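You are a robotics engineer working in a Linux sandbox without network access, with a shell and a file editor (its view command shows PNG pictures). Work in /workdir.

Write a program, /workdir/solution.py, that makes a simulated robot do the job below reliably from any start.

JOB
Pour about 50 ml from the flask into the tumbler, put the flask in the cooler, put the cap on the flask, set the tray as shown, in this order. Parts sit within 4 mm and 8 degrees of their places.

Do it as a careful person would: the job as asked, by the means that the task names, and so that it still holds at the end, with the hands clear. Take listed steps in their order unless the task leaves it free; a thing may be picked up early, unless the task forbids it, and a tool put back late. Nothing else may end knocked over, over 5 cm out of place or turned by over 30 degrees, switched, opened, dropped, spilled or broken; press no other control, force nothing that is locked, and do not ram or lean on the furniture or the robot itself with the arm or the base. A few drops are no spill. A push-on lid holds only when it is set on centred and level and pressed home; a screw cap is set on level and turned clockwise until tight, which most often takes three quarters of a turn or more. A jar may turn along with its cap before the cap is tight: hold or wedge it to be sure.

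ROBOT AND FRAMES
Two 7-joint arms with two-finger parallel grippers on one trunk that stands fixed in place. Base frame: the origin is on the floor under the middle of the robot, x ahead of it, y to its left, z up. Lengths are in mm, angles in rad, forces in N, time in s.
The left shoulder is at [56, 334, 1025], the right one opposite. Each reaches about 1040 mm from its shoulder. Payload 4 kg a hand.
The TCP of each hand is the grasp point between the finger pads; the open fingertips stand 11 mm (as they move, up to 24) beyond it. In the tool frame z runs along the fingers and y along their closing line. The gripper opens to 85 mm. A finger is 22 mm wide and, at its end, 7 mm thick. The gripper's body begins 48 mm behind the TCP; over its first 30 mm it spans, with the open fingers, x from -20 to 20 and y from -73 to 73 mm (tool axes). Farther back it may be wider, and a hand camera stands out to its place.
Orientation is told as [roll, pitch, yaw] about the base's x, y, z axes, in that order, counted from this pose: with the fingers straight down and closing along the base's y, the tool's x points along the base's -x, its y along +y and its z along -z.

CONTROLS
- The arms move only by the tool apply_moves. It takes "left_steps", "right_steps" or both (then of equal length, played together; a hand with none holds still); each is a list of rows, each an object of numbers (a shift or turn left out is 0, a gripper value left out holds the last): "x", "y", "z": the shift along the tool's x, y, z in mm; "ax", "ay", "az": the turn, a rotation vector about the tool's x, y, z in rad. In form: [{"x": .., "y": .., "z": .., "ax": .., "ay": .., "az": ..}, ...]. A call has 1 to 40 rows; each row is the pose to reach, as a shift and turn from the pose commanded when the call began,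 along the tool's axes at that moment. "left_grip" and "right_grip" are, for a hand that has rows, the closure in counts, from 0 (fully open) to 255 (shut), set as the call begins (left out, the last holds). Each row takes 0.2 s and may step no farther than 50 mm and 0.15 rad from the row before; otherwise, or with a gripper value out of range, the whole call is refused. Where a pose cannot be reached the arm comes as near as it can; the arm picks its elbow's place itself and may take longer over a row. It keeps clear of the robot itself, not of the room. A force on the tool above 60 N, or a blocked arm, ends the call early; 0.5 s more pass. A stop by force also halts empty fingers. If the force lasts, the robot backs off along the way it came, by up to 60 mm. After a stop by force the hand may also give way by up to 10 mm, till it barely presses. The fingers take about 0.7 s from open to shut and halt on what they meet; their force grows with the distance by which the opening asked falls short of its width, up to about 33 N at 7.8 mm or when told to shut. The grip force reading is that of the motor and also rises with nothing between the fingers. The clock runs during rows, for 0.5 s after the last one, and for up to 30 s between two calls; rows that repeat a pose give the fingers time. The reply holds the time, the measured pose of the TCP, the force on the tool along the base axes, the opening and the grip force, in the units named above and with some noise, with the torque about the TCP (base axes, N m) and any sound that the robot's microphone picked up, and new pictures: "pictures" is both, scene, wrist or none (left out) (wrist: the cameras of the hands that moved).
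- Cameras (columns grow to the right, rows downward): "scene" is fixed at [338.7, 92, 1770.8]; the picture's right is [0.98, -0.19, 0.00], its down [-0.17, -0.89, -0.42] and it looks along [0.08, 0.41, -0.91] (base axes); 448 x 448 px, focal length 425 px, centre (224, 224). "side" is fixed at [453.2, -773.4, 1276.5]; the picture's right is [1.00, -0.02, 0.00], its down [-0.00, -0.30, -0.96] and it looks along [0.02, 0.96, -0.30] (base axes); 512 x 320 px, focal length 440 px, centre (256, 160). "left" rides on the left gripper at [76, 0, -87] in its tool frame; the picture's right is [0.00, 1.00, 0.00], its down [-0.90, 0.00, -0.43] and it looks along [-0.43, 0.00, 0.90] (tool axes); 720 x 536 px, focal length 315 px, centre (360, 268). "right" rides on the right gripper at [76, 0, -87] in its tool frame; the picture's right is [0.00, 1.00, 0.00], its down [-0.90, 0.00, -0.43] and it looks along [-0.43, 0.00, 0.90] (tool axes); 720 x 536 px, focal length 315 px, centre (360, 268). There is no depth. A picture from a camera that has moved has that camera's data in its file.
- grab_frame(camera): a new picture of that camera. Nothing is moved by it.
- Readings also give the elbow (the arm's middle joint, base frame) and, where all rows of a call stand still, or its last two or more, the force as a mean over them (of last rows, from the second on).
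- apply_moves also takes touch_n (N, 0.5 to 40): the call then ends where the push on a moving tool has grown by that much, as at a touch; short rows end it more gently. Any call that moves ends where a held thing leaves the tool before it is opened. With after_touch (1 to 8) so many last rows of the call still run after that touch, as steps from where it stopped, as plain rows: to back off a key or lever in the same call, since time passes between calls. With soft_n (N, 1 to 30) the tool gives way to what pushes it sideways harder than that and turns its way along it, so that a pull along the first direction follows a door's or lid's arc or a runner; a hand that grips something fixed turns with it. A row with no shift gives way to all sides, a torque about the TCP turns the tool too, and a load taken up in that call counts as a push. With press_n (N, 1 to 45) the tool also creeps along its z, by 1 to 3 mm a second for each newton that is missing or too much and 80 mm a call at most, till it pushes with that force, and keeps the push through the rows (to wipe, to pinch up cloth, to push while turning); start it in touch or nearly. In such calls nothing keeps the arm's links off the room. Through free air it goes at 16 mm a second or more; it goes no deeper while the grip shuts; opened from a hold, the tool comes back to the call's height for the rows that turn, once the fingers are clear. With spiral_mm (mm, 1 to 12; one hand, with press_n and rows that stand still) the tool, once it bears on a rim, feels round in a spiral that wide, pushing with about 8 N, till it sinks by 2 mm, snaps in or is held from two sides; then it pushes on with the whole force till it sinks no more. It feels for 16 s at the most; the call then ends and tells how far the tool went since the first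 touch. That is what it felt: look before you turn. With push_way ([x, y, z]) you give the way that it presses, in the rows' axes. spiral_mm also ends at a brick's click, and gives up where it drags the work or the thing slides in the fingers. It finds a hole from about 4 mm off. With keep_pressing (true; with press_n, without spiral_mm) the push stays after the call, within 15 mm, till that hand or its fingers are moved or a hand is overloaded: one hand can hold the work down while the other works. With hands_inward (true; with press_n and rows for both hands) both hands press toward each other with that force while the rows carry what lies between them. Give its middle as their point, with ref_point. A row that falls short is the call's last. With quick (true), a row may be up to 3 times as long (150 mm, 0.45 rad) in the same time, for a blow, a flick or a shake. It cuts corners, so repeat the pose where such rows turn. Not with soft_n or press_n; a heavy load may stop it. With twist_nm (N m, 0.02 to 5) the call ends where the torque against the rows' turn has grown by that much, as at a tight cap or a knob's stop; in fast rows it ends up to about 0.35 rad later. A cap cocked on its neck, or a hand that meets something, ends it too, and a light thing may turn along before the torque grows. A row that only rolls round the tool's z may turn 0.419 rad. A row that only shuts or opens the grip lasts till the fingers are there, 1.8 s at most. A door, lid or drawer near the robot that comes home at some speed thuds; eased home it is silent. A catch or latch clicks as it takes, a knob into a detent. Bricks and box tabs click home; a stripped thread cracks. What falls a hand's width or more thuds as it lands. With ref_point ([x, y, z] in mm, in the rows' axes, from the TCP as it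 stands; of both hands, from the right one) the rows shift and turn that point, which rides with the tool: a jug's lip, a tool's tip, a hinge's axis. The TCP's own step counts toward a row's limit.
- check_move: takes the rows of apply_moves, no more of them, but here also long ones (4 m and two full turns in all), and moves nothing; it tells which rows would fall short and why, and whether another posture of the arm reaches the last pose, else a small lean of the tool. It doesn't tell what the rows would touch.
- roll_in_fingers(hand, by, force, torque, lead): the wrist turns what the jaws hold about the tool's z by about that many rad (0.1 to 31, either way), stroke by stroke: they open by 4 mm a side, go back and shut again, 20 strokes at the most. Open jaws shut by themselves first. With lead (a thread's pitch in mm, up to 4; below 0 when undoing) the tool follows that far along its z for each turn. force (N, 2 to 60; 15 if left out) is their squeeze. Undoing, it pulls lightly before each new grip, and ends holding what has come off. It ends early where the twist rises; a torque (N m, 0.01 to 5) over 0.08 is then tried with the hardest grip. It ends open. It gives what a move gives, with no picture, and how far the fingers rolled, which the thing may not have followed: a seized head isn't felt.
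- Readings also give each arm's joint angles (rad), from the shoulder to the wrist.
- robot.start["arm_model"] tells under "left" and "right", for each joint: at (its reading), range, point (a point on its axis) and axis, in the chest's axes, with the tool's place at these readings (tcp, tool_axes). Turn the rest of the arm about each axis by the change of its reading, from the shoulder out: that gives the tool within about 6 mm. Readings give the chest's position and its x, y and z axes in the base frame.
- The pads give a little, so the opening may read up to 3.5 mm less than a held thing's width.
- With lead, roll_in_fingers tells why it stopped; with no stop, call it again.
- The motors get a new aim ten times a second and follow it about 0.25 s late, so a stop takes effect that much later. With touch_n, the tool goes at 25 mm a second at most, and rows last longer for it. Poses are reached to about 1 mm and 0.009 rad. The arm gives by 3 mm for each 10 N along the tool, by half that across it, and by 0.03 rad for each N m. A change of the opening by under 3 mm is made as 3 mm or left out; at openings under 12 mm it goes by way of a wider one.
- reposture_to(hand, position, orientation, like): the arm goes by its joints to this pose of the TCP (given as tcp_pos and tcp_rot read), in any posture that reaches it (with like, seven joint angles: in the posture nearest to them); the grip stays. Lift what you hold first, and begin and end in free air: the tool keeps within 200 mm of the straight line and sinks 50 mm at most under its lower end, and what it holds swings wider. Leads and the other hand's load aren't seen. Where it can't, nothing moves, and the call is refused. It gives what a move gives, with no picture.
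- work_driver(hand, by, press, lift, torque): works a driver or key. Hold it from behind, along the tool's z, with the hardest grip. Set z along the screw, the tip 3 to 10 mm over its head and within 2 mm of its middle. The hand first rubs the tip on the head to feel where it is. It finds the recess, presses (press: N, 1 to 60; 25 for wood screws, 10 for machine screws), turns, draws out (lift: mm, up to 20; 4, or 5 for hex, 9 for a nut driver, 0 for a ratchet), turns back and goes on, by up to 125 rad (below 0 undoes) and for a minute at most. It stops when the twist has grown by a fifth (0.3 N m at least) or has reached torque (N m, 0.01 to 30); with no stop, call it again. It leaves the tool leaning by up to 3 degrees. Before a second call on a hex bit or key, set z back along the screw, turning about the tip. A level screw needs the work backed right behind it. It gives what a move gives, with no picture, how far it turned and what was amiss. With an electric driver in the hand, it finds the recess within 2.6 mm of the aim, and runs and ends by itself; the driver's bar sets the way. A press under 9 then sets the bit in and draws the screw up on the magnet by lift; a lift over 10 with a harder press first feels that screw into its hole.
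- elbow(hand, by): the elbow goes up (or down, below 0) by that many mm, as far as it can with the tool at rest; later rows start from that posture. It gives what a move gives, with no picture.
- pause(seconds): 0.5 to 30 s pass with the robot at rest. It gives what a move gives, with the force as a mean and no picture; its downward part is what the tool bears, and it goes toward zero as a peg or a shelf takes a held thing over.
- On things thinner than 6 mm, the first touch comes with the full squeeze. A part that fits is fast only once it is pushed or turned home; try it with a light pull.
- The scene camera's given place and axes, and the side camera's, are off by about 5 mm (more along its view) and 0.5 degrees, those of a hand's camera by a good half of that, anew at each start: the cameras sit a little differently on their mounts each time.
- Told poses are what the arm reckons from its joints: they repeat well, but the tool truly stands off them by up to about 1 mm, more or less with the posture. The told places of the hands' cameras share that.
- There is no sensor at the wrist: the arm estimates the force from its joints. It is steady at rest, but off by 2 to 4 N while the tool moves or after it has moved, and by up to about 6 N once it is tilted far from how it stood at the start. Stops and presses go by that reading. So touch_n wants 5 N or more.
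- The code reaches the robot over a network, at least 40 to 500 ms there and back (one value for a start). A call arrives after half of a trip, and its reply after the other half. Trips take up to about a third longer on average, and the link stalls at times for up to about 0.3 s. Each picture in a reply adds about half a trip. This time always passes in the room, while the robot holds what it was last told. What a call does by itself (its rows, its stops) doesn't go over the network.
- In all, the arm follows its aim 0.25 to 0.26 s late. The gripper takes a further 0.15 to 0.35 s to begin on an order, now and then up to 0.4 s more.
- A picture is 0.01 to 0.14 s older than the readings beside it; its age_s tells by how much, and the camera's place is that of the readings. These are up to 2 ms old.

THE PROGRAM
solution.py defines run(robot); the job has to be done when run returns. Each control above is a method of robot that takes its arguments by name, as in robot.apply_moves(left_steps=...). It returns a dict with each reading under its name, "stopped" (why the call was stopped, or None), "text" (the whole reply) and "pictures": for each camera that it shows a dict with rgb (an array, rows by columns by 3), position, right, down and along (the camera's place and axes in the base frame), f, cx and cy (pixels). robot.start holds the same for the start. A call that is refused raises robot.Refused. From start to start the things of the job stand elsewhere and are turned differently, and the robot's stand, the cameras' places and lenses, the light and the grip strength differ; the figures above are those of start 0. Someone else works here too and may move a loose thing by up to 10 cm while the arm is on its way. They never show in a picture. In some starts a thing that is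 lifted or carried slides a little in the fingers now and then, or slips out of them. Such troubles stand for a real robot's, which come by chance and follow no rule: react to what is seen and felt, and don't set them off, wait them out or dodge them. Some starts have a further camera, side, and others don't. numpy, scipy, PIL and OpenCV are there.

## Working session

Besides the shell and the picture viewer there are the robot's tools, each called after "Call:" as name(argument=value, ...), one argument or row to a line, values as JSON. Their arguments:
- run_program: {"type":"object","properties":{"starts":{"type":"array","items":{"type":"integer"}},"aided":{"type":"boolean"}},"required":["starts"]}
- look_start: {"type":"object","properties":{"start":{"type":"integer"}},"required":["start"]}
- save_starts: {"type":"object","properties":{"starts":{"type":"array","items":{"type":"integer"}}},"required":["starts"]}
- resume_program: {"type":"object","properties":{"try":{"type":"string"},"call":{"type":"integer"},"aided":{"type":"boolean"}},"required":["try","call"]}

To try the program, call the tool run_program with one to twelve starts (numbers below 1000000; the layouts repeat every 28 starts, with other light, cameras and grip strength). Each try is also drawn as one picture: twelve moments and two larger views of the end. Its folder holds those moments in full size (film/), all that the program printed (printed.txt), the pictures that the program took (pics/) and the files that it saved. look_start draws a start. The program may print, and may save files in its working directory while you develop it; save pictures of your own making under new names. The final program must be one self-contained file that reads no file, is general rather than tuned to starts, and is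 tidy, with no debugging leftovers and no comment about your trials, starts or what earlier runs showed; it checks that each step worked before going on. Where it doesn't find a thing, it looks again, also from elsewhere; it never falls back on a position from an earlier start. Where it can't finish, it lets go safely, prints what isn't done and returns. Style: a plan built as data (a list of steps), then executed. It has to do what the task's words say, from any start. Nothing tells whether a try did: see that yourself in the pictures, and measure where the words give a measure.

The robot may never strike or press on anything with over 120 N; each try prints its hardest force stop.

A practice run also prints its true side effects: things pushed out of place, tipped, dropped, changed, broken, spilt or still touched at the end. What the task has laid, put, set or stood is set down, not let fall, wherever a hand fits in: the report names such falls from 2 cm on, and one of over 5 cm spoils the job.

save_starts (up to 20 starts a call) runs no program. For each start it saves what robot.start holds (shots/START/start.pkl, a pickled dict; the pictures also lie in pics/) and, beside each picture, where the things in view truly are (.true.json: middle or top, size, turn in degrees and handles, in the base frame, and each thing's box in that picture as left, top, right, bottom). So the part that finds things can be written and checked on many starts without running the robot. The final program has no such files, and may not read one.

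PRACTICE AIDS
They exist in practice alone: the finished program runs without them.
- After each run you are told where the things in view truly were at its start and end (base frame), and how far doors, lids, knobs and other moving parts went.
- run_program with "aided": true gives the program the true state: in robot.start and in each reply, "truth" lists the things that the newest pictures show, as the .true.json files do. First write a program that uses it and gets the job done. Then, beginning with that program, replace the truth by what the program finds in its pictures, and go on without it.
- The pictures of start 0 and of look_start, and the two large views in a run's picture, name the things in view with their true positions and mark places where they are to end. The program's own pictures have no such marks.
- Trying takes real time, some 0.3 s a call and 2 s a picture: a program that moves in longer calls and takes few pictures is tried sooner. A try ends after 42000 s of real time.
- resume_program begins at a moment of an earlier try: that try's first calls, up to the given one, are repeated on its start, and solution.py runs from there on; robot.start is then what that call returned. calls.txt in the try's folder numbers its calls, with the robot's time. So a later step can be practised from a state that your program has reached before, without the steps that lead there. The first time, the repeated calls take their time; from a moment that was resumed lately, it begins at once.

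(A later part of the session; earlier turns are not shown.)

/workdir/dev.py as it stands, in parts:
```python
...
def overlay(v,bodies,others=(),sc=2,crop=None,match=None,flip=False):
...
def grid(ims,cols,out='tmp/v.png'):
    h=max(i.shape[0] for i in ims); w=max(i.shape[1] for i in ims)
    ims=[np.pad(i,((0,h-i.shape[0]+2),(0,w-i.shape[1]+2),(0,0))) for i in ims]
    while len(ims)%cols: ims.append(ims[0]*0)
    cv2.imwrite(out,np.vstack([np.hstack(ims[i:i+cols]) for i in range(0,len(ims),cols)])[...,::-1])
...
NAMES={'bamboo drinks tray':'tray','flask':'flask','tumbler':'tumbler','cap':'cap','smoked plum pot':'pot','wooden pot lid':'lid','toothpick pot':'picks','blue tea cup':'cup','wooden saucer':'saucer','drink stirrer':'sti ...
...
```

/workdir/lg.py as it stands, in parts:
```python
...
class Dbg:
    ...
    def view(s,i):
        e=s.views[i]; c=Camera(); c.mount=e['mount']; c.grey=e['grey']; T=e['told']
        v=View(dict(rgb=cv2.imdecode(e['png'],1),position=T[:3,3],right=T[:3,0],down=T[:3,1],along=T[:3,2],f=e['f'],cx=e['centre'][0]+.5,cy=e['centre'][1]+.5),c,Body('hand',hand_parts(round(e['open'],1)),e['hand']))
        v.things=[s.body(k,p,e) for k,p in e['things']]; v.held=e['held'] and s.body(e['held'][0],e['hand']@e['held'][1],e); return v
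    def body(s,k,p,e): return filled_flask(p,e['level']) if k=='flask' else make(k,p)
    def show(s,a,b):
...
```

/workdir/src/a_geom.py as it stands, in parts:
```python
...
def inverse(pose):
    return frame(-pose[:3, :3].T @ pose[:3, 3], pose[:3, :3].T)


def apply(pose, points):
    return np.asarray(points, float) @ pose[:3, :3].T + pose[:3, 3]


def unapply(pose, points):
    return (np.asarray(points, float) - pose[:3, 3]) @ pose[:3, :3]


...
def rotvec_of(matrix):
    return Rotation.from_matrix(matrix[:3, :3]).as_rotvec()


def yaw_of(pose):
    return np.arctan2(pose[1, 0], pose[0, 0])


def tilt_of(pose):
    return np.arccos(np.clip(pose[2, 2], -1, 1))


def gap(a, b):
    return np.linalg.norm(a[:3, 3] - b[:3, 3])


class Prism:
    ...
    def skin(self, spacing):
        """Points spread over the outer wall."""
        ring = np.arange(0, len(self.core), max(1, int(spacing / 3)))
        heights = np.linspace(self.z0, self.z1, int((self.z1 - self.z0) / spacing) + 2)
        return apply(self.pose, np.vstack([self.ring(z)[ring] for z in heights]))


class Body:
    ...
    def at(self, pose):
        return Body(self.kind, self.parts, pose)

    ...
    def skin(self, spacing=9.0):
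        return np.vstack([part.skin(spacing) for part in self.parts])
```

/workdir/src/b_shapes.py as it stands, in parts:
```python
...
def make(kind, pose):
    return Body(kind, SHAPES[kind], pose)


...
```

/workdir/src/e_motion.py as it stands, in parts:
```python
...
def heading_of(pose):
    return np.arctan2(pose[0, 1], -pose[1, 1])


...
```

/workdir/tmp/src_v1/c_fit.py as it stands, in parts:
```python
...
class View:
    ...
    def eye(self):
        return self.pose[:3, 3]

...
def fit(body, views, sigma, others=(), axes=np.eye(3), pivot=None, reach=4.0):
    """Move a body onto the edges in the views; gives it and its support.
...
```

View /workdir/tmp/v.png

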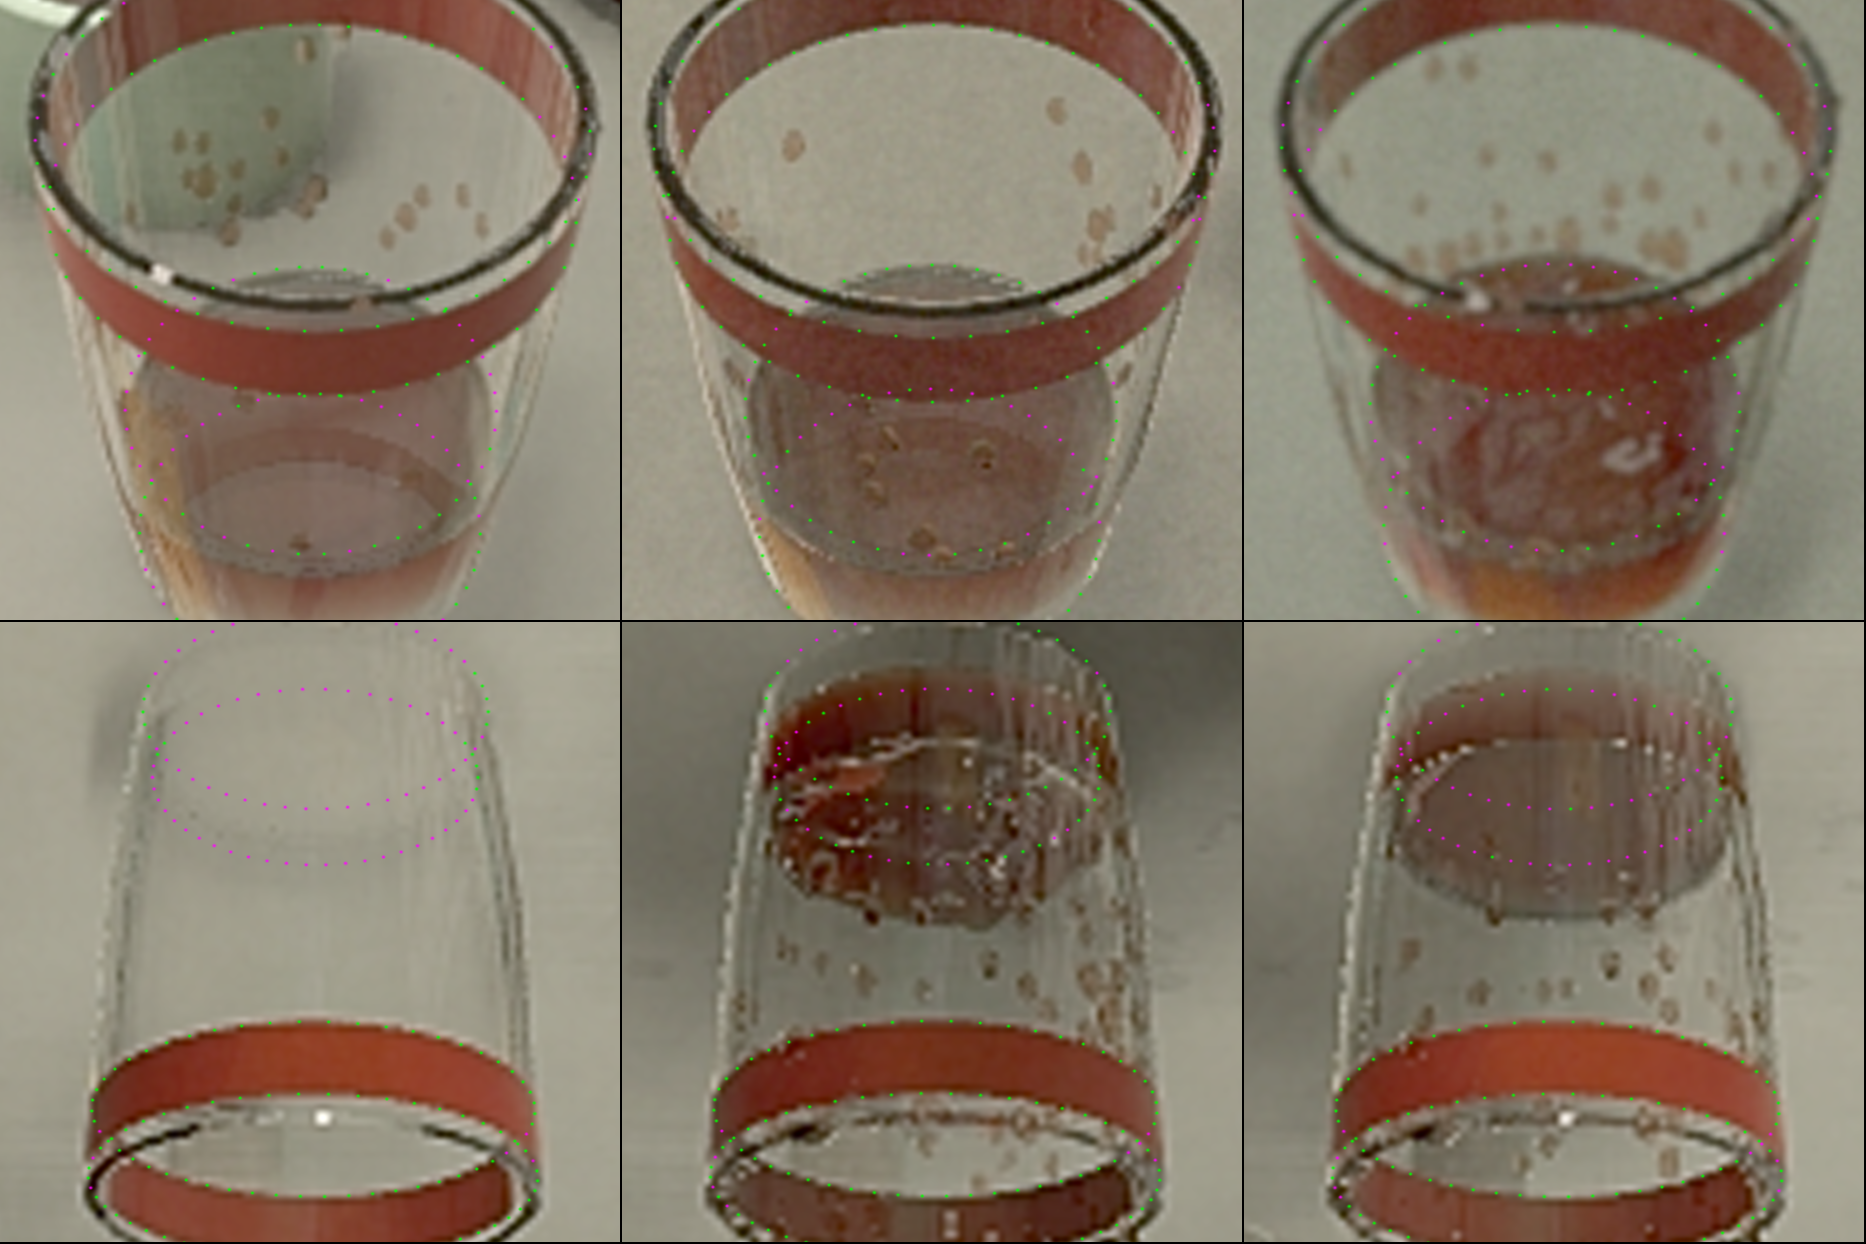

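```bash
cd /workdir && python3 lg.py 011_start3 28 42 | cut -c1-150; echo; python3 lg.py 011_start5 124 172 | grep -v watch | cut -c1-130;  python3 lg.py 011_start5 244 271 | cut -c1-170
```

```text
28 r go/lift_elbow elbow {'hand': 'right', 'by': 133.54781801115018} [ 525.6 -368.6  870.9] w85.2 F[0.2, 2.6, 0.3] 
29 r take/go  {'right_grip': 70} [ 615.6 -475.7  915.1] w62.3 F[1.0, 0.8, -0.9] 
30 r pour_test/take view[12] flask 0.51 [ 2.  -0.1  0. ] 0.1d
31 r take/move   [ 617.8 -475.1  914.4] w62.3 F[0.9, 1.1, -0.6] 
32 r take/move  {'touch_n': 8} [ 617.6 -475.4  818.6] w62.0 F[0.7, 1.6, -1.0] 
33 r take/close_on view[13] flask 0.26 [-0.4  0.5 -0. ] 1.7d
34 r rise/move   [ 617.  -475.4  915.3] w62.3 F[1.0, 1.9, -1.6] 
35 r go/lift_elbow elbow {'hand': 'right', 'by': 51.86776529561212} [ 617.4 -475.5  914.5] w62.3 F[1.6, 1.5, -2.2] 
36 r take/go  {'right_grip': 70} [ 617.4 -475.4  914.4] w62.3 F[1.6, 1.5, -2.2] 
37 r pour_test/take view[14] flask 0.52 [ 0.  -0.2  0.1] 1.2d
38 r take/move   [ 617.5 -474.8  914.4] w62.0 F[0.5, 1.6, -1.9] 
39 r take/move  {'touch_n': 8} [ 617.7 -475.3  819.4] w62.3 F[1.1, 1.6, -1.4] 
40 r take/close_on view[15] flask 0.29 [-0.1  0.7 -0. ] 0.7d
41 r rise/move   [ 618.1 -475.1  914.9] w62.3 F[0.1, 2.5, -2.0] 

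124 r take/move   [533.1 111.8 788.5] w68.7 F[-0.8, -2.0, -1.5] 
125 r take/move  {'touch_n': 8} [533.9 111.1 766.6] w68.7 F[-0.3, -1.0, 0.0] 
126 r take/close_on view[44] saucer 0.79 [-0.2  0.2  0. ] 0.0d
127 r close_on/grip  {'right_grip': 254} [533.8 111.4 766.9] w57.6 F[-0.2, -1.0, 0.2] 
129 r rise/move   [534.1 111.7 784.9] w57.6 F[-1.9, -0.4, -2.5] 
130 r go/lift_elbow elbow {'hand': 'right', 'by': 47.690248903986685} [534.2 111.7 784.8] w57.6 F[-1.7, -0.1, -0.7] 
131 r seat/go   [528.7   2.7 793.2] w57.6 F[-0.8, 0.7, -1.0] 
133 r seat/move   [527.8   2.7 784.3] w57.6 F[0.0, 0.8, 0.5] 
135 r seat/move   [528.1   2.9 782.1] w57.6 F[-0.3, 0.9, 0.9] 
136 r seat/move  {'touch_n': 6} [528.5   2.8 774.9] w57.6 F[-0.1, 0.9, 3.8] 
138 r rise/move   [528.2   2.4 779.3] w57.6 F[0.2, -0.3, -0.9] 
140 r seat/move   [528.7   3.9 779.8] w57.6 F[-0.8, -1.6, -1.0] 
141 r seat/move  {'touch_n': 6} [528.8   3.7 777.3] w57.6 F[-0.9, -1.1, 1.1] {'stopped': "stopped in row 6 (right hand): the force
143 r rise/move   [528.9   3.9 781.9] w57.6 F[-1.1, -0.3, -1.2] 
145 r seat/move   [530.2   3.4 780.6] w57.6 F[-1.8, -0.1, -0.3] 
146 r seat/move  {'touch_n': 6} [530.5   3.6 777.2] w57.6 F[-1.7, 0.1, 0.7] {'stopped': "stopped in row 7 (right hand): the force 
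148 r rise/move   [530.5   3.4 781.6] w57.6 F[-2.0, -0.2, -2.1] 
150 r seat/move   [529.8   3.9 780.8] w57.6 F[-1.5, -0.3, -0.9] 
151 r seat/move  {'touch_n': 6} [529.4   4.2 776.8] w57.6 F[-1.8, -0.5, 1.6] {'stopped': "stopped in row 7 (right hand): the force
153 r rise/move   [529.8   4.  781.8] w57.6 F[-1.3, -0.5, -0.7] 
155 r seat/move   [527.6   3.7 780.2] w57.6 F[-0.4, 0.0, 0.4] 
156 r seat/move  {'touch_n': 6} [528.1   3.9 776.9] w57.6 F[-1.1, -0.7, 0.3] {'stopped': "stopped in row 7 (right hand): the force
158 r rise/move   [528.    3.8 781.3] w57.6 F[-1.2, 0.1, -1.4] 
160 r seat/move   [527.1   2.  780.2] w57.6 F[-1.8, 0.1, -1.0] 
161 r seat/move  {'touch_n': 6} [527.4   2.2 777.3] w57.6 F[-2.1, 0.3, -0.1] {'stopped': "stopped in row 6 (right hand): the force
163 r rise/move   [527.2   2.3 781.2] w57.6 F[-2.3, 0.5, -2.0] 
165 r seat/move   [526.9   1.4 781.4] w57.6 F[-1.8, 0.2, -1.4] 
166 r seat/move  {'touch_n': 6} [527.2   2.7 775.7] w57.6 F[-0.5, 1.2, -1.2] {'stopped': "stopped in row 8 (right hand): the force
167 r seat/move  {'touch_n': 11} [527.2   1.9 774.8] w57.6 F[-0.6, 0.2, 0.3] {'stopped': "stopped in row 7 (right hand): the force
169 r release/grip  {'right_grip': 60} [526.3   1.5 774.9] w65.7 F[0.0, 0.4, -0.7] 
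170 r rise/move   [526.7   1.4 797.8] w65.7 F[-0.7, -0.3, -2.0] 
171 r run/put view[61] tray 0.86 [-0.1  0.   0.3] 0.0d saucer 0.79 [-1.  -0.7  0. ] 0.0d
244 r sight/watch view[86] lid 0.67 [-0.2 -0.3 -0.1] 0.1d lid 0.67 [-0.4 -0.4 -0.2] 0.3d tray 0.84 [-0.  -0.3 -0. ] 0.1d
245 r seat/move   [ 529.7 -195.4  830.7] w17.1 F[-1.0, 0.2, 0.0] 
246 r sight/watch view[87] lid 0.69 [ 0.1  0.  -0.1] 0.0d lid 0.69 [ 0.1 -0.  -0.1] 0.1d tray 0.80 [ 0.5 -0.5 -0.1] 0.2d
247 r seat/move   [ 529.3 -194.3  828.7] w17.1 F[-0.6, -0.4, 0.4] 
248 r seat/move  {'touch_n': 6} [ 529.6 -194.4  819.2] w17.1 F[-0.7, -1.7, 0.3] 
249 r seat/watch view[88] lid 0.72 [-0.4 -0.  -0.3] 0.1d lid 0.72 [-0.6 -0.1 -0.6] 0.2d
250 r release/grip  {'right_grip': 180} [ 529.5 -194.4  818.7] w24.9 F[-0.9, -1.9, -0.9] 
251 r rise/move   [ 529.3 -194.3  847.9] w24.9 F[-2.0, 0.4, -1.1] 
252 r run/put view[89] tray 0.53 [ 0.7 -0.7 -0.1] 0.3d lid 0.62 [ 1.6 -2.1 -0. ] 0.0d
253 r press/grip  {'right_grip': 254} [ 529.1 -194.3  847.6] w0.0 F[-2.0, 0.3, -1.1] 
254 r go/lift_elbow elbow {'hand': 'right', 'by': 43.451475712442516} [ 529.3 -194.3  847.6] w0.0 F[-2.2, 0.5, -0.9] 
255 r press/go   [ 530.6 -193.9  845.3] w0.0 F[-2.2, 0.5, -0.6] 
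256 r press/move  {'touch_n': 6} [ 530.3 -194.6  833. ] w0.0 F[-1.1, -0.2, 0.3] {'stopped': "stopped in row 10 (right hand): the force on the tool changed by as much as w
257 r put/press  {'press_n': 15} [ 530.7 -194.3  831.8] w0.0 F[-4.5, -1.8, 15.2] {'heard': 'snap'}
258 r rise/move   [ 530.5 -195.1  854.8] w0.0 F[-1.0, -0.4, -1.9] 
259 r press/grip  {'right_grip': 76} [ 530.4 -195.1  854.6] w59.1 F[-1.0, -0.5, -1.7] 
260 r put/press view[90] lid 0.58 [ 0.7 -0.1 -0.1] 0.0d
261 r take/go  {'right_grip': 139} [444.1 -60.9 837.7] w39.3 F[-0.9, -1.0, 0.2] 
262 r put/take view[91] picks 0.72 [ 0.  -0.5  0.1] 0.0d
263 r take/move   [444.5 -62.3 837.6] w39.3 F[-1.3, -0.7, 0.4] 
264 r take/move  {'touch_n': 8} [444.6 -62.4 786.2] w39.3 F[-2.1, -1.1, 0.6] 
265 r take/close_on view[92] picks 0.69 [ 0.2 -0.1  0.1] 0.0d
266 r close_on/grip  {'right_grip': 254} [444.5 -62.6 786.2] w27.3 F[-2.2, -1.0, 0.9] 
267 r close_on/watch view[93] picks 0.57 [ 0.1 -0.5  0.1] 0.2d picks 0.82 [-4.5 -0.1 -0.5] 6.2d
268 r rise/move   [444.  -62.3 803.6] w27.3 F[-2.7, -2.2, -2.0] 
269 r seat/go   [ 577.1 -172.3  980.2] w27.3 F[-0.8, 0.1, -0.7] 
```

```bash
cd /workdir && python3 lg.py 011_start0 254 290 | cut -c1-170;  echo; python3 lg.py 011_start1 104 110 | cut -c1-170
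```

```text
254 l take/go  {'left_grip': 182} [213.7 678.2 892.1] w24.4 F[-1.8, -0.8, -0.1] 
255 l put/take view[94] stirrer 0.80 [ 0.5 -0.  -0. ] 0.2d
256 l take/move   [213.6 678.1 892. ] w24.4 F[-2.8, 0.0, -0.6] 
257 l take/move  {'touch_n': 8} [213.7 677.4 858.5] w24.4 F[-0.6, -1.3, -1.2] 
258 l take/close_on view[95] stirrer 0.66 [-0.1 -0.1  0. ] 0.0d
259 l close_on/grip  {'left_grip': 254} [213.7 677.4 858.5] w12.4 F[-0.4, -1.1, -1.3] 
260 l close_on/watch view[96] stirrer 0.60 [-0.1  0.2  0.1] 0.1d stirrer 0.62 [-0.1  0.4  1.2] 0.2d
261 l rise/move   [213.5 677.5 903.2] w12.4 F[-0.1, 0.5, -1.2] 
262 l seat/go   [440.  497.5 902.5] w12.4 F[-1.1, -0.4, 0.7] 
263 l sight/watch view[97] stirrer 0.69 [-0.7  0.6  0.2] 0.2d stirrer 0.75 [-0.5 -0.1  2.3] 0.5d tray 0.52 [-0.3 -1.7  0.4] 0.1d
264 l seat/move   [440.2 494.7 892.6] w12.4 F[-1.0, -0.9, -1.2] 
265 l sight/watch view[98] stirrer 0.69 [-0.3  0.   0.1] 0.0d stirrer 0.70 [-0.4  0.1 -0.9] 0.1d tray 0.38 [1.2 1.3 0. ] 0.0d
266 l seat/move   [440.4 495.1 890. ] w12.4 F[-1.5, -0.2, -0.1] 
267 l seat/move  {'touch_n': 6} [440.6 495.3 889.5] w12.4 F[-0.8, -0.4, 0.7] {'stopped': "stopped in row 5 (left hand): the force on the tool changed by as much as was as
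268 l seat/watch view[99] stirrer 0.68 [ 0.8 -0.1 -0.3] 0.1d stirrer 0.67 [ 0.7  0.1 -0.8] 0.2d
269 l rise/move   [441.  495.3 891.5] w12.4 F[-0.5, -0.1, 0.5] 
270 l sight/watch view[100] stirrer 0.68 [-0.7  0.3  0.2] 0.2d stirrer 0.70 [-0.4  0.   2.4] 0.4d tray 0.39 [0.4 1.7 0. ] 0.0d
271 l seat/move   [440.5 494.6 890.3] w12.4 F[1.3, -1.0, 0.2] 
272 l seat/move  {'touch_n': 6} [440.6 494.8 889.5] w12.4 F[1.6, -1.3, -0.4] {'stopped': "stopped in row 5 (left hand): the force on the tool changed by as much as was as
273 l seat/watch view[101] stirrer 0.66 [ 0.2 -0.3 -0. ] 0.1d stirrer 0.65 [ 0.1 -0.2  0.6] 0.1d
274 l rise/move   [440.5 494.8 891.1] w12.4 F[0.2, -0.8, -0.2] 
275 l sight/watch view[102] stirrer 0.68 [ 0.  -0.8 -0. ] 0.2d stirrer 0.68 [ 0.6 -0.1  1.6] 0.2d tray 0.37 [ 0.7  1.5 -0. ] 0.0d
276 l seat/move   [440.3 494.6 890. ] w12.4 F[-1.3, -1.1, -0.1] 
277 l seat/move  {'touch_n': 6} [440.7 495.3 889.2] w12.4 F[-0.9, -1.4, 0.9] {'stopped': "stopped in row 4 (left hand): the force on the tool changed by as much as was as
278 l seat/watch view[103] stirrer 0.64 [-0.4 -0.   0.1] 0.1d stirrer 0.70 [ 0.  -0.3  2.7] 0.5d
279 l rise/move   [440.6 495.5 891.6] w12.4 F[-0.9, -1.1, 0.6] 
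280 l sight/watch view[104] stirrer 0.66 [ 0.5 -0.2 -0.1] 0.1d stirrer 0.64 [ 0.5 -0.1 -0.5] 0.1d tray 0.37 [ 0.7  1.5 -0. ] 0.0d
281 l seat/move   [440.5 495.1 890.1] w12.4 F[-0.9, -1.6, 0.5] 
282 l seat/move  {'touch_n': 6} [440.9 495.4 889.4] w12.4 F[0.1, -1.0, 0.0] {'stopped': "stopped in row 5 (left hand): the force on the tool changed by as much as was ask
283 l seat/watch view[105] stirrer 0.65 [-0.6 -0.1  0.2] 0.2d stirrer 0.71 [-0.1 -0.3  3.3] 0.6d
284 l rise/move   [440.4 496.3 890.8] w12.4 F[0.3, -0.3, -1.0] 
285 l sight/watch view[106] stirrer 0.68 [ 0.2  0.2 -0.1] 0.1d stirrer 0.67 [ 0.2  0.3 -0. ] 0.2d tray 0.38 [ 0.7  1.4 -0. ] 0.0d
286 l seat/move   [439.3 496.  890.7] w12.4 F[0.6, -0.7, -1.1] 
287 l seat/move  {'touch_n': 6} [439.8 496.5 863.5] w12.4 F[-0.9, -0.1, -0.7] {'stopped': "stopped in row 22 (left hand): the force on the tool changed by as much as was 
288 l seat/move  {'touch_n': 11} [439.9 496.2 863.5] w12.4 F[-1.4, -0.3, -0.4] {'stopped': "stopped in row 6 (left hand): the force on the tool changed by as much as was 
289 l seat/watch view[107] stirrer 0.65 [ 0. -0. -0.] 0.0d stirrer 0.67 [ 0.2  0.1 -0.5] 0.2d

104 r seat/watch view[38] saucer 0.64 [-0.  -0.1 -0. ] 0.0d saucer 0.64 [-0.1 -0.1 -0.1] 0.1d
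105 r release/grip  {'right_grip': 60} [ 557.9 -437.8  773.6] w65.6 F[-2.3, 1.2, 1.7] 
106 r rise/move   [ 557.8 -437.8  796.1] w65.6 F[-1.7, 0.3, 1.6] 
107 r run/put view[39] tray 0.83 [-0.  -0.2  0. ] 0.0d saucer 0.80 [ 0.3  0.3 -0.1] 0.0d
108 r go/lift_elbow elbow {'hand': 'right', 'by': 42.42061979624168} [ 558.2 -437.9  796.1] w65.6 F[-1.6, 1.1, 0.9] 
```

```bash
cd /workdir && cat > an.py <<'E'
from lg import *
TN={v:k for k,v in NAMES.items()}
def held_err(D,verbose=True):
    """true middle minus estimated middle of the held thing, in the tool frame"""
    rows=[]; last=None
    for i,e in enumerate(D.views):
        if not e['held']: last=None; continue
        k,P=e['held']; T=[t for t in D.log[e['n']]['truth'] or [] if t['name']==TN[k]]
        if not T: continue
        H=e['hand']; t=min(T,key=lambda t:np.linalg.norm(t['centre']-H[:3,3])); h=make(k,np.eye(4)).skin()[:,2].max()
        est=apply(P,(0,0,h/2)); tr=unapply(H,t['centre'])
        if last is None: first=tr; last=k; rows.append([k,[]])
        rows[-1][1].append((i,tr-first,tr-est,t.get('tilt'),np.degrees(tilt_of(H@P))))
    return rows
if __name__=='__main__':
  for r in sys.argv[1:]:
    D=Dbg(r); print(r)
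    for k,R in held_err(D):
        m=np.array([x[1] for x in R]); e=np.array([x[2] for x in R])
        print(f' {k:8s} v{R[0][0]}-{R[-1][0]} moved',m[np.abs(m).sum(1).argmax()],'err first',e[0],'worst',e[np.abs(e).sum(1).argmax()],'tilt',[x[3] for x in R][:6],np.array([x[4] for x in R][:6]))
E
python3 an.py 011_start5 011_start0 011_start1 | cut -c1-190; python3 - <<'E'
from lg import *
D=Dbg('011_start5'); 
for e in D.log[266:]: print(e['q'],e['tail'],np.degrees(heading_of(e['pose'])))
print(pickle.load(open('shots/5/start.pkl','rb'))['arm_model']['right']['range'])
D=Dbg('011_start0'); p=None
for e in D.log:
    for t in e['truth'] or []:
        if t['name']=='bamboo drinks tray' and (t['centre'],t['yaw'])!=p: p=(t['centre'],t['yaw']); print(e['n'],p)
ims=[]
for r,i in (('011_start0',98),('011_start0',92),('011_start5',89),('011_start5',93)):
    D=Dbg(r); v=D.view(i); F=[f for f in D.fits if f['views']==[i]]; B=[D.body(f['kind'],f['after'],D.views[i]) for f in F[-2:]]
    ims.append(overlay(v,B,[t for t in v.things if all(gap(t.pose,b.pose)>9 for b in B)]+B,sc=1.3,flip=True))
grid(ims,2)
E
```

```text
011_start5
 flask    v14-22 moved [ 0.7  0.8 -0.1] err first [ 0.2 -0.2 -0.6] worst [ 0.9  0.6 -0.7] tilt [0, 17, 57, 57, 57, 17] [ 0.  17.3 57.3 57.  57.1 17.4]
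 cap      v30-33 moved [0.7 0.5 0.8] err first [-0.3  0.1 -0.2] worst [ 0.9 -0.3 -0.2] tilt [0, 1, 1, 0] [0.  0.1 0.3 0.4]
 saucer   v38-41 moved [-1.5 -0.2 -0.1] err first [1.  0.6 0.6] worst [1.  0.6 0.6] tilt [0, 0, 0, 0] [0.  0.2 0.1 0.2]
 saucer   v45-60 moved [-0.2 -0.6 -0.6] err first [1.1 0.4 0.3] worst [-0.3 -0.2  3. ] tilt [0, 0, 0, 0, 0, 5] [0.  0.3 0.2 0.1 5.6 0.1]
 cup      v64-67 moved [-0.2 -0.5 -0.5] err first [0.6 0.5 0.9] worst [ 0.3 -0.9  0.8] tilt [0, 1, 1, 1] [0.3 0.2 0.3 0.2]
 tumbler  v71-74 moved [-0.7 -0.1  0.2] err first [-0.1  0.1  0.6] worst [-1.  -0.2  0.9] tilt [0, 1, 1, 0] [0.2 0.2 0.  0.1]
 pot      v78-81 moved [ 0.2  0.5 -0.6] err first [ 0.1  0.3 -0. ] worst [-0.3 -0.   1. ] tilt [0, 0, 1, 1] [0.  0.1 0.2 0.1]
 lid      v85-88 moved [-0.4 -0.5 -0.4] err first [-0.4  0.6  0.3] worst [-0.4  0.6  0.3] tilt [0, 0, 0, 0] [0.3 0.1 0.2 0.2]
 picks    v93-93 moved [0. 0. 0.] err first [0.4 0.2 0.5] worst [0.4 0.2 0.5] tilt [1] [0.1]
011_start0
 flask    v15-23 moved [0.2 0.6 0.4] err first [0.4 0.  1. ] worst [0.6 0.7 1.4] tilt [0, 18, 58, 58, 58, 18] [ 0.3 17.4 57.2 57.2 57.4 17.1]
 cap      v31-34 moved [-0.  -0.2  1.1] err first [-0.3 -0.2 -0.2] worst [ 0.  -0.   1.2] tilt [0, 0, 2, 2] [0.  0.3 0.3 0.3]
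 saucer   v39-42 moved [-0.2  0.3  0.2] err first [ 0.8 -0.1  0.2] worst [0.7 0.4 0.3] tilt [0, 0, 0, 0] [0.  0.4 0.2 0.2]
 saucer   v46-49 moved [-0.2  0.3 -0.4] err first [1.4 0.4 0.1] worst [ 1.   0.7 -0.4] tilt [0, 0, 0, 0] [0.  0.1 0.1 0.1]
 cup      v53-56 moved [ 0.5 -0.5 -0.3] err first [-0.2  0.   0.3] worst [-0.7  0.3  1.2] tilt [0, 1, 1, 1] [0.1 0.1 0.4 0.3]
 tumbler  v60-63 moved [ 0.9 -0.1 -0.5] err first [-0.6 -0.2  0.7] worst [-0.6 -0.2  0.7] tilt [0, 1, 1, 1] [0.4 0.3 0.3 0.4]
 pot      v67-70 moved [0.8 0.2 0.2] err first [ 0.5 -0.4 -0.2] worst [ 1.2 -0.4 -0.1] tilt [0, 0, 0, 0] [0.  0.  0.  0.2]
 lid      v74-77 moved [-0.4  0.4 -0.8] err first [-0.4 -0.   0.7] worst [-0.4 -0.   0.7] tilt [0, 0, 0, 0] [0.  0.1 0.1 0.1]
 picks    v82-85 moved [-0.4 -0.6 -0.5] err first [-0.2  0.7  0.2] worst [-1.1  0.6  0.5] tilt [0, 0, 0, 0] [0.1 0.1 0.1 0.2]
 stirrer  v89-92 moved [ 0.5 -0.5  0.4] err first [-0.4  0.5 -0.7] worst [ 3.3 -0.3 -0.5] tilt [0, 3, 1, 0] [0.3 0.3 0.4 0.2]
 stirrer  v96-133 moved [-1.8 -0.7  1.5] err first [-0.4  0.  -0.9] worst [1.4 0.1 3. ] tilt [0, 0, 0, 0, 0, 0] [0.3 0.3 0.2 0.2 0.1 0.2]
011_start1
 flask    v11-19 moved [ 0.5  2.1 -0.8] err first [ 0.5 -1.4  1.3] worst [ 0.5 -1.4  1.3] tilt [0, 17, 57, 57, 57, 17] [ 0.3 17.  57.3 57.2 57.2 17.4]
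 cap      v27-30 moved [ 1.3 -0.6  0.2] err first [-0.7 -0.4 -0.5] worst [ 0.7 -0.5 -0.8] tilt [0, 0, 0, 0] [0.1 0.2 0.3 0.3]
 saucer   v35-38 moved [-0.4 -0.2 -0.3] err first [ 0.4 -0.8  0.9] worst [ 0.4 -0.8  0.9] tilt [0, 1, 0, 0] [0.1 0.3 0.2 0.2]
[1.15, 0.712, 0.349, 2.065, -2.241, -0.298, 1.121] [] -15.043193714752372
[1.15, 0.712, 0.349, 2.065, -2.241, -0.298, 1.121] ['taken'] -15.043193714752372
[1.127, 0.663, 0.314, 2.058, -2.278, -0.353, 1.178] [] -14.988155002322921
[-0.517, 1.552, -2.251, 1.681, -1.634, -1.665, 3.06] [] 63.62322278431219
[[-3.05433, 3.05433], [-2.19911, 2.19911], [-3.05433, 3.05433], [0.03491, 2.53073], [-3.05433, 3.05433], [-2.04204, 2.04204], [-3.05433, 3.05433]]
0 ([483.0, 486.0, 760.0], -47.0)
302 ([483.0, 485.0, 760.0], -47.0)
356 ([482.0, 484.0, 760.0], -47.0)
```

View /workdir/tmp/v.png

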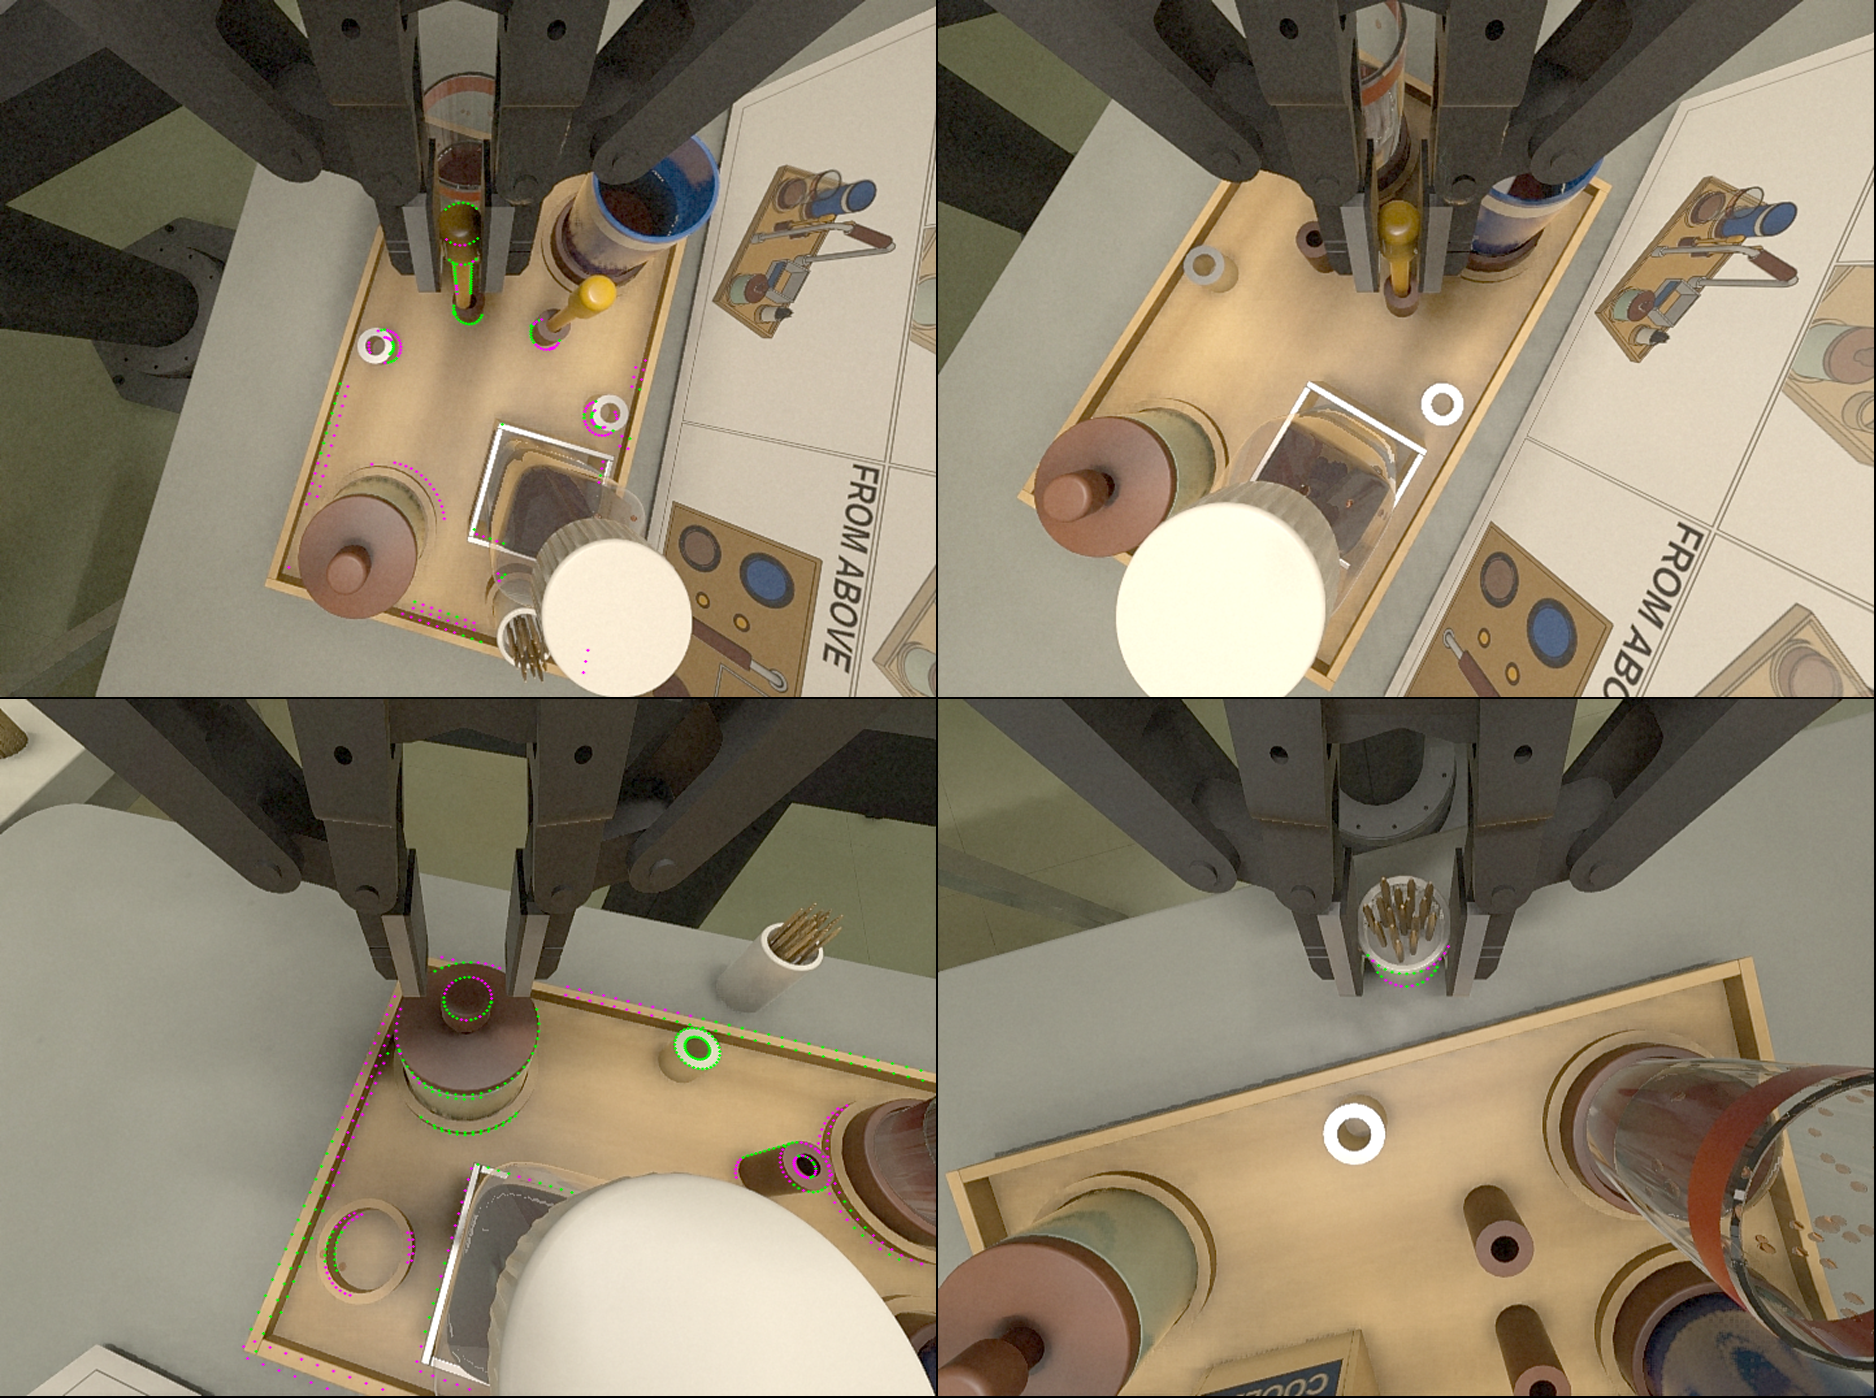

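```bash
cd /workdir && cat > c10.py <<'E'
from lg import *
for r in sys.argv[1:]:
    D=Dbg(r); T0=[p for k,p in D.views[14]['things'] if k=='tray'][0]; o=[]
    for f in D.fits:
        if f['kind']=='tray' and f['views'][0]<108:
            v=D.view(f['views'][0]); d=inverse(T0)@f['after']; tr=[t for t in v.things if t.kind=='tray'][0]; oth=[t for t in v.things if t is not tr]+([v.held] if v.held else [])
            b,s=fit(tr.at(T0),[v],(1.5,1.5,.5,0,0,.003),oth,reach=2.5); d2=inverse(T0)@b.pose
            b3,s3=fit(tr.at(T0),[v],(1.5,1.5,1,.004,.004,.004),oth,pivot=v.eye,reach=2.5); d3=inverse(T0)@b3.pose
            o.append(f"{f['views'][0]}{D.views[f['views'][0]]['side'][0]} {f['s']:.2f} {d[:3,3]} {1e3*yaw_of(d):.0f} | {s:.2f} {d2[:3,3]} {1e3*yaw_of(d2):.0f} | {s3:.2f} {d3[:3,3]} {1e3*rotvec_of(d3)}")
    print(r); print('\n'.join(o[::3]+o[-14:-5] if r.endswith('0') else o[::4]+o[-4:]))
E
python3 c10.py 011_start0 011_start5
```

```text
011_start0
21l 0.84 [ 0.2  0.  -0.3] 0 | 0.84 [ 0.2  0.  -0.3] 0 | 0.85 [ 0.2  0.  -0.3] [ 0.3 -0.8  0.3]
32l 0.93 [ 0.  -0.1 -0.1] -1 | 0.94 [ 0.  -0.1 -0. ] -0 | 0.94 [ 0.  -0.1 -0. ] [ 0.6 -0.1 -0.4]
40l 0.83 [ 0.  0. -0.] -1 | 0.83 [0. 0. 0.] -1 | 0.84 [-0.  0. -0.] [-1.8 -0.6 -0.1]
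47l 0.76 [-0.1  0.1 -0.2] -0 | 0.76 [-0.1  0.2 -0.2] 0 | 0.76 [-0.1  0.2 -0.1] [ 1.  -1.6  0.3]
54l 0.91 [0.2 0.2 0.2] 0 | 0.91 [0.2 0.2 0.2] 0 | 0.91 [0.2 0.2 0.3] [-0.  -0.1  0.2]
61l 0.87 [0.1 0.3 0.2] 0 | 0.87 [0.1 0.3 0.2] 0 | 0.87 [0.1 0.3 0.2] [ 1.  -0.3  0.2]
68l 0.80 [-0.2  0.1  0.1] 0 | 0.80 [-0.2  0.1  0.1] 0 | 0.80 [-0.3  0.2  0.1] [0.9 1.4 0.4]
75l 0.90 [0.1 0.2 0.1] 0 | 0.90 [0.1 0.2 0.1] 0 | 0.91 [0.1 0.2 0.1] [-0.7 -1.2  0.1]
83l 0.83 [-0.1 -0.  -0.2] 0 | 0.83 [-0.1 -0.  -0.2] 0 | 0.83 [-0.1 -0.  -0.3] [ 0.   1.  -0.1]
90l 0.92 [-0.  -0.1 -0.1] 1 | 0.90 [-0.  -0.2 -0.3] 1 | 0.91 [-0.  -0.2 -0.3] [ 0.2 -0.3  0.7]
97l 0.52 [ 0.9 -1.4  1.6] 11 | 0.91 [-0.3  0.1 -0.1] 0 | 0.91 [-0.3  0.1 -0.1] [0.3 0.1 0.1]
102l 0.37 [0.3 0.1 1.6] 37 | 0.89 [ 0.1  0.1 -0.2] -0 | 0.89 [ 0.1  0.1 -0.3] [-0.5 -0.5 -0.1]
76l 0.89 [-0.   0.1  0.1] 0 | 0.89 [-0.   0.1  0.1] 0 | 0.89 [-0.   0.1  0.1] [-1.3  0.2  0.4]
78l 0.91 [-0.1  0.1  0. ] 0 | 0.91 [-0.1  0.1  0. ] 0 | 0.91 [-0.1  0.1  0. ] [-0.5 -1.6  0.3]
83l 0.83 [-0.1 -0.  -0.2] 0 | 0.83 [-0.1 -0.  -0.2] 0 | 0.83 [-0.1 -0.  -0.3] [ 0.   1.  -0.1]
84l 0.82 [-0.1  0.2 -0.1] 0 | 0.81 [-0.1  0.2 -0.1] 0 | 0.82 [-0.1  0.2 -0.1] [-0.3  0.9  0.1]
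86l 0.89 [-0.1  0.1 -0. ] 0 | 0.89 [-0.1  0.1 -0.1] -0 | 0.89 [-0.1  0.1 -0.1] [ 0.5 -0.6 -0.1]
90l 0.92 [-0.  -0.1 -0.1] 1 | 0.90 [-0.  -0.2 -0.3] 1 | 0.91 [-0.  -0.2 -0.3] [ 0.2 -0.3  0.7]
91l 0.92 [ 0.  -0.2  0.4] 1 | 0.91 [ 0.1 -0.2 -0.1] 0 | 0.91 [ 0.1 -0.2 -0.1] [ 0.2 -0.   0.2]
93l 0.84 [-0.1  0.   1.2] 3 | 0.91 [ 0.1  0.  -0.2] -0 | 0.91 [ 0.1  0.  -0.2] [ 0.6 -0.3 -0.1]
97l 0.52 [ 0.9 -1.4  1.6] 11 | 0.91 [-0.3  0.1 -0.1] 0 | 0.91 [-0.3  0.1 -0.1] [0.3 0.1 0.1]
011_start5
20r 0.80 [ 0.5 -0.1 -0.2] -1 | 0.80 [ 0.5 -0.1 -0.2] -1 | 0.79 [ 0.5 -0.1 -0.2] [ 0.6 -0.7 -0.6]
32r 0.93 [ 0.  -0.3  0. ] 0 | 0.93 [ 0.  -0.3 -0. ] 0 | 0.93 [ 0.  -0.3 -0. ] [ 0.4 -0.   0.4]
42r 0.92 [ 0.1 -0.   0.4] -0 | 0.92 [ 0.1 -0.   0.4] -0 | 0.92 [ 0.2 -0.1  0.5] [-2.4 -1.8 -0.5]
51r 0.83 [ 0.4 -0.  -0.3] 0 | 0.83 [ 0.4 -0.  -0.2] 0 | 0.83 [0.3 0.1 0. ] [ 2.8 -0.8  0.4]
59r 0.83 [ 0.4  0.  -0.2] 0 | 0.83 [ 0.4  0.  -0.2] 0 | 0.84 [0.4 0.1 0. ] [ 1.  -2.8  0.9]
68l 0.88 [ 0.3 -0.1  0.1] -0 | 0.88 [ 0.3 -0.1  0.1] -0 | 0.88 [ 0.3 -0.1  0.2] [ 0.6 -0.1 -0.1]
79r 0.63 [ 0.1 -0.2  0.2] 1 | 0.64 [0.2 0.  0.5] 1 | 0.65 [0.2 0.1 0.5] [-2.   0.1  0.8]
87r 0.80 [0.9 0.5 0.1] -4 | 0.84 [0.5 0.2 0.2] 0 | 0.84 [0.4 0.1 0.2] [ 1.4 -0.8  0.4]
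82r 0.70 [0.1 0.1 0.2] 1 | 0.70 [0.1 0.  0.2] 1 | 0.70 [0.1 0.1 0.4] [0.1 1.3 1.1]
86r 0.84 [0.4 0.  0.2] -1 | 0.85 [ 0.2 -0.1  0.2] 0 | 0.85 [ 0.2 -0.1  0.2] [ 1.7 -0.5  0.7]
87r 0.80 [0.9 0.5 0.1] -4 | 0.84 [0.5 0.2 0.2] 0 | 0.84 [0.4 0.1 0.2] [ 1.4 -0.8  0.4]
89r 0.53 [1.6 1.2 0. ] -8 | 0.87 [0.5 0.1 0. ] 1 | 0.87 [0.4 0.1 0.1] [ 1.4 -0.1  0.5]
```

```bash
cd /workdir && python3 - <<'E'
from lg import *
D=Dbg('011_start0')
for i in (89,90,91,92,32,33,34):
    e=D.views[i]; k=e['held'][0]; print(i,[(t['centre'],t['tilt'],t['yaw'],t['size'],t['foot_top_z']) for t in D.log[e['n']]['truth'] if NAMES.get(t['name'])==k],e['hand'][:3,3])
D.show(243,249)
ims=[]
for i in (88,89,90,91,92,96,31,32,33,34):
    v=D.view(i); B=[v.held] if v.held else [t for t in v.things if t.kind=='stirrer'][:1]
    im=overlay(v,B,sc=3.2); ims.append(im[int(250*3.2):int(430*3.2),int(300*3.2):int(420*3.2)][::-1,::-1])
grid(ims,5)
D=Dbg('011_start5')
for e in D.log[22:]:
    if e['by'][-4:-3]==['go'] or 'go' in e['by'] and e['arm']=='right' and e['control']=='apply_moves': print(e['n'],e['arm'][0],np.round(e['q'],1),'hd %.0f lean %.0f'%(np.degrees(heading_of(e['pose'])),np.degrees(np.arccos(-e['pose'][2,2]))),e['pose'][:3,3].round(0)) if e['n']>215 else 0
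E
```

```text
89 [([214.0, 678.0, 799.0], 0, -45.0, [13.0, 13.0, 108.0], [745.0, 853.0]), ([248.0, 711.0, 799.0], 0, -45.0, [13.0, 13.0, 108.0], [745.0, 853.0])] [247.2 711.8 859.4]
90 [([214.0, 677.0, 799.0], 0, -45.0, [13.0, 13.0, 108.0], [745.0, 853.0]), ([478.0, 530.0, 843.0], 3, 178.0, [13.0, 13.0, 108.0], [788.0, 897.0])] [475.4 530.8 902.8]
91 [([214.0, 677.0, 799.0], 0, -45.0, [13.0, 13.0, 108.0], [745.0, 853.0]), ([476.0, 529.0, 834.0], 1, 178.0, [13.0, 13.0, 108.0], [780.0, 888.0])] [475.9 529.1 894.6]
92 [([214.0, 677.0, 799.0], 0, -45.0, [13.0, 13.0, 108.0], [745.0, 853.0]), ([475.0, 529.0, 802.0], 0, 178.0, [13.0, 13.0, 108.0], [748.0, 856.0])] [475.3 529.2 862.7]
32 [([548.0, 476.0, 907.0], 0, -177.0, [37.0, 37.0, 17.0], [898.0, 916.0])] [547.6 475.6 925.9]
33 [([547.0, 476.0, 899.0], 2, -177.0, [37.0, 37.0, 17.0], [890.0, 909.0])] [548.  475.9 918.4]
34 [([547.0, 475.0, 883.0], 2, -177.0, [37.0, 37.0, 17.0], [873.0, 892.0])] [548.  475.2 901.4]
243 l rise/move   [247.6 711.4 903.9] w12.4 F[-0.8, -0.8, -1.0] 
244 l seat/go   [475.4 530.8 902.8] w12.4 F[-1.5, -0.2, -0.9] 
245 l sight/watch view[90] stirrer 0.59 [0.6 0.5 0.1] 0.3d stirrer 0.74 [ 4.6 -0.9  0.9] 2.6d tray 0.92 [-0.1 -0.2 -0. ] 0.0d
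246 l seat/move   [475.9 529.1 894.6] w12.4 F[-0.7, -1.3, -0.5] 
247 l sight/watch view[91] stirrer 0.74 [-0.1  0.1 -0. ] 0.1d stirrer 0.73 [-0.1  0.1 -0.1] 0.1d tray 0.92 [ 0.  -0.1  0.5] 0.1d
248 l seat/move   [475.7 529.1 892.7] w12.4 F[-1.3, -1.2, -1.5] 
223 r [-0.4  1.2 -1.3  1.7 -2.  -1.3  3. ] hd 60 lean 0 [ 529. -196.  798.]
234 r [-0.8  1.1 -1.1  1.4 -2.1 -1.2  2.5] hd -15 lean 0 [ 595. -469.  808.]
243 r [-0.2  0.8 -0.8  1.6 -2.5 -1.   2.6] hd 16 lean 0 [ 530. -195.  839.]
255 r [ 0.2  0.7 -0.1  1.6 -3.  -0.9  3. ] hd 15 lean 0 [ 531. -194.  845.]
261 r [ 1.1  0.6  0.2  2.  -2.3 -0.5  1.3] hd -15 lean 29 [444. -61. 838.]
269 r [-0.5  1.6 -2.3  1.7 -1.6 -1.7  3.1] hd 64 lean 33 [ 577. -172.  980.]
```

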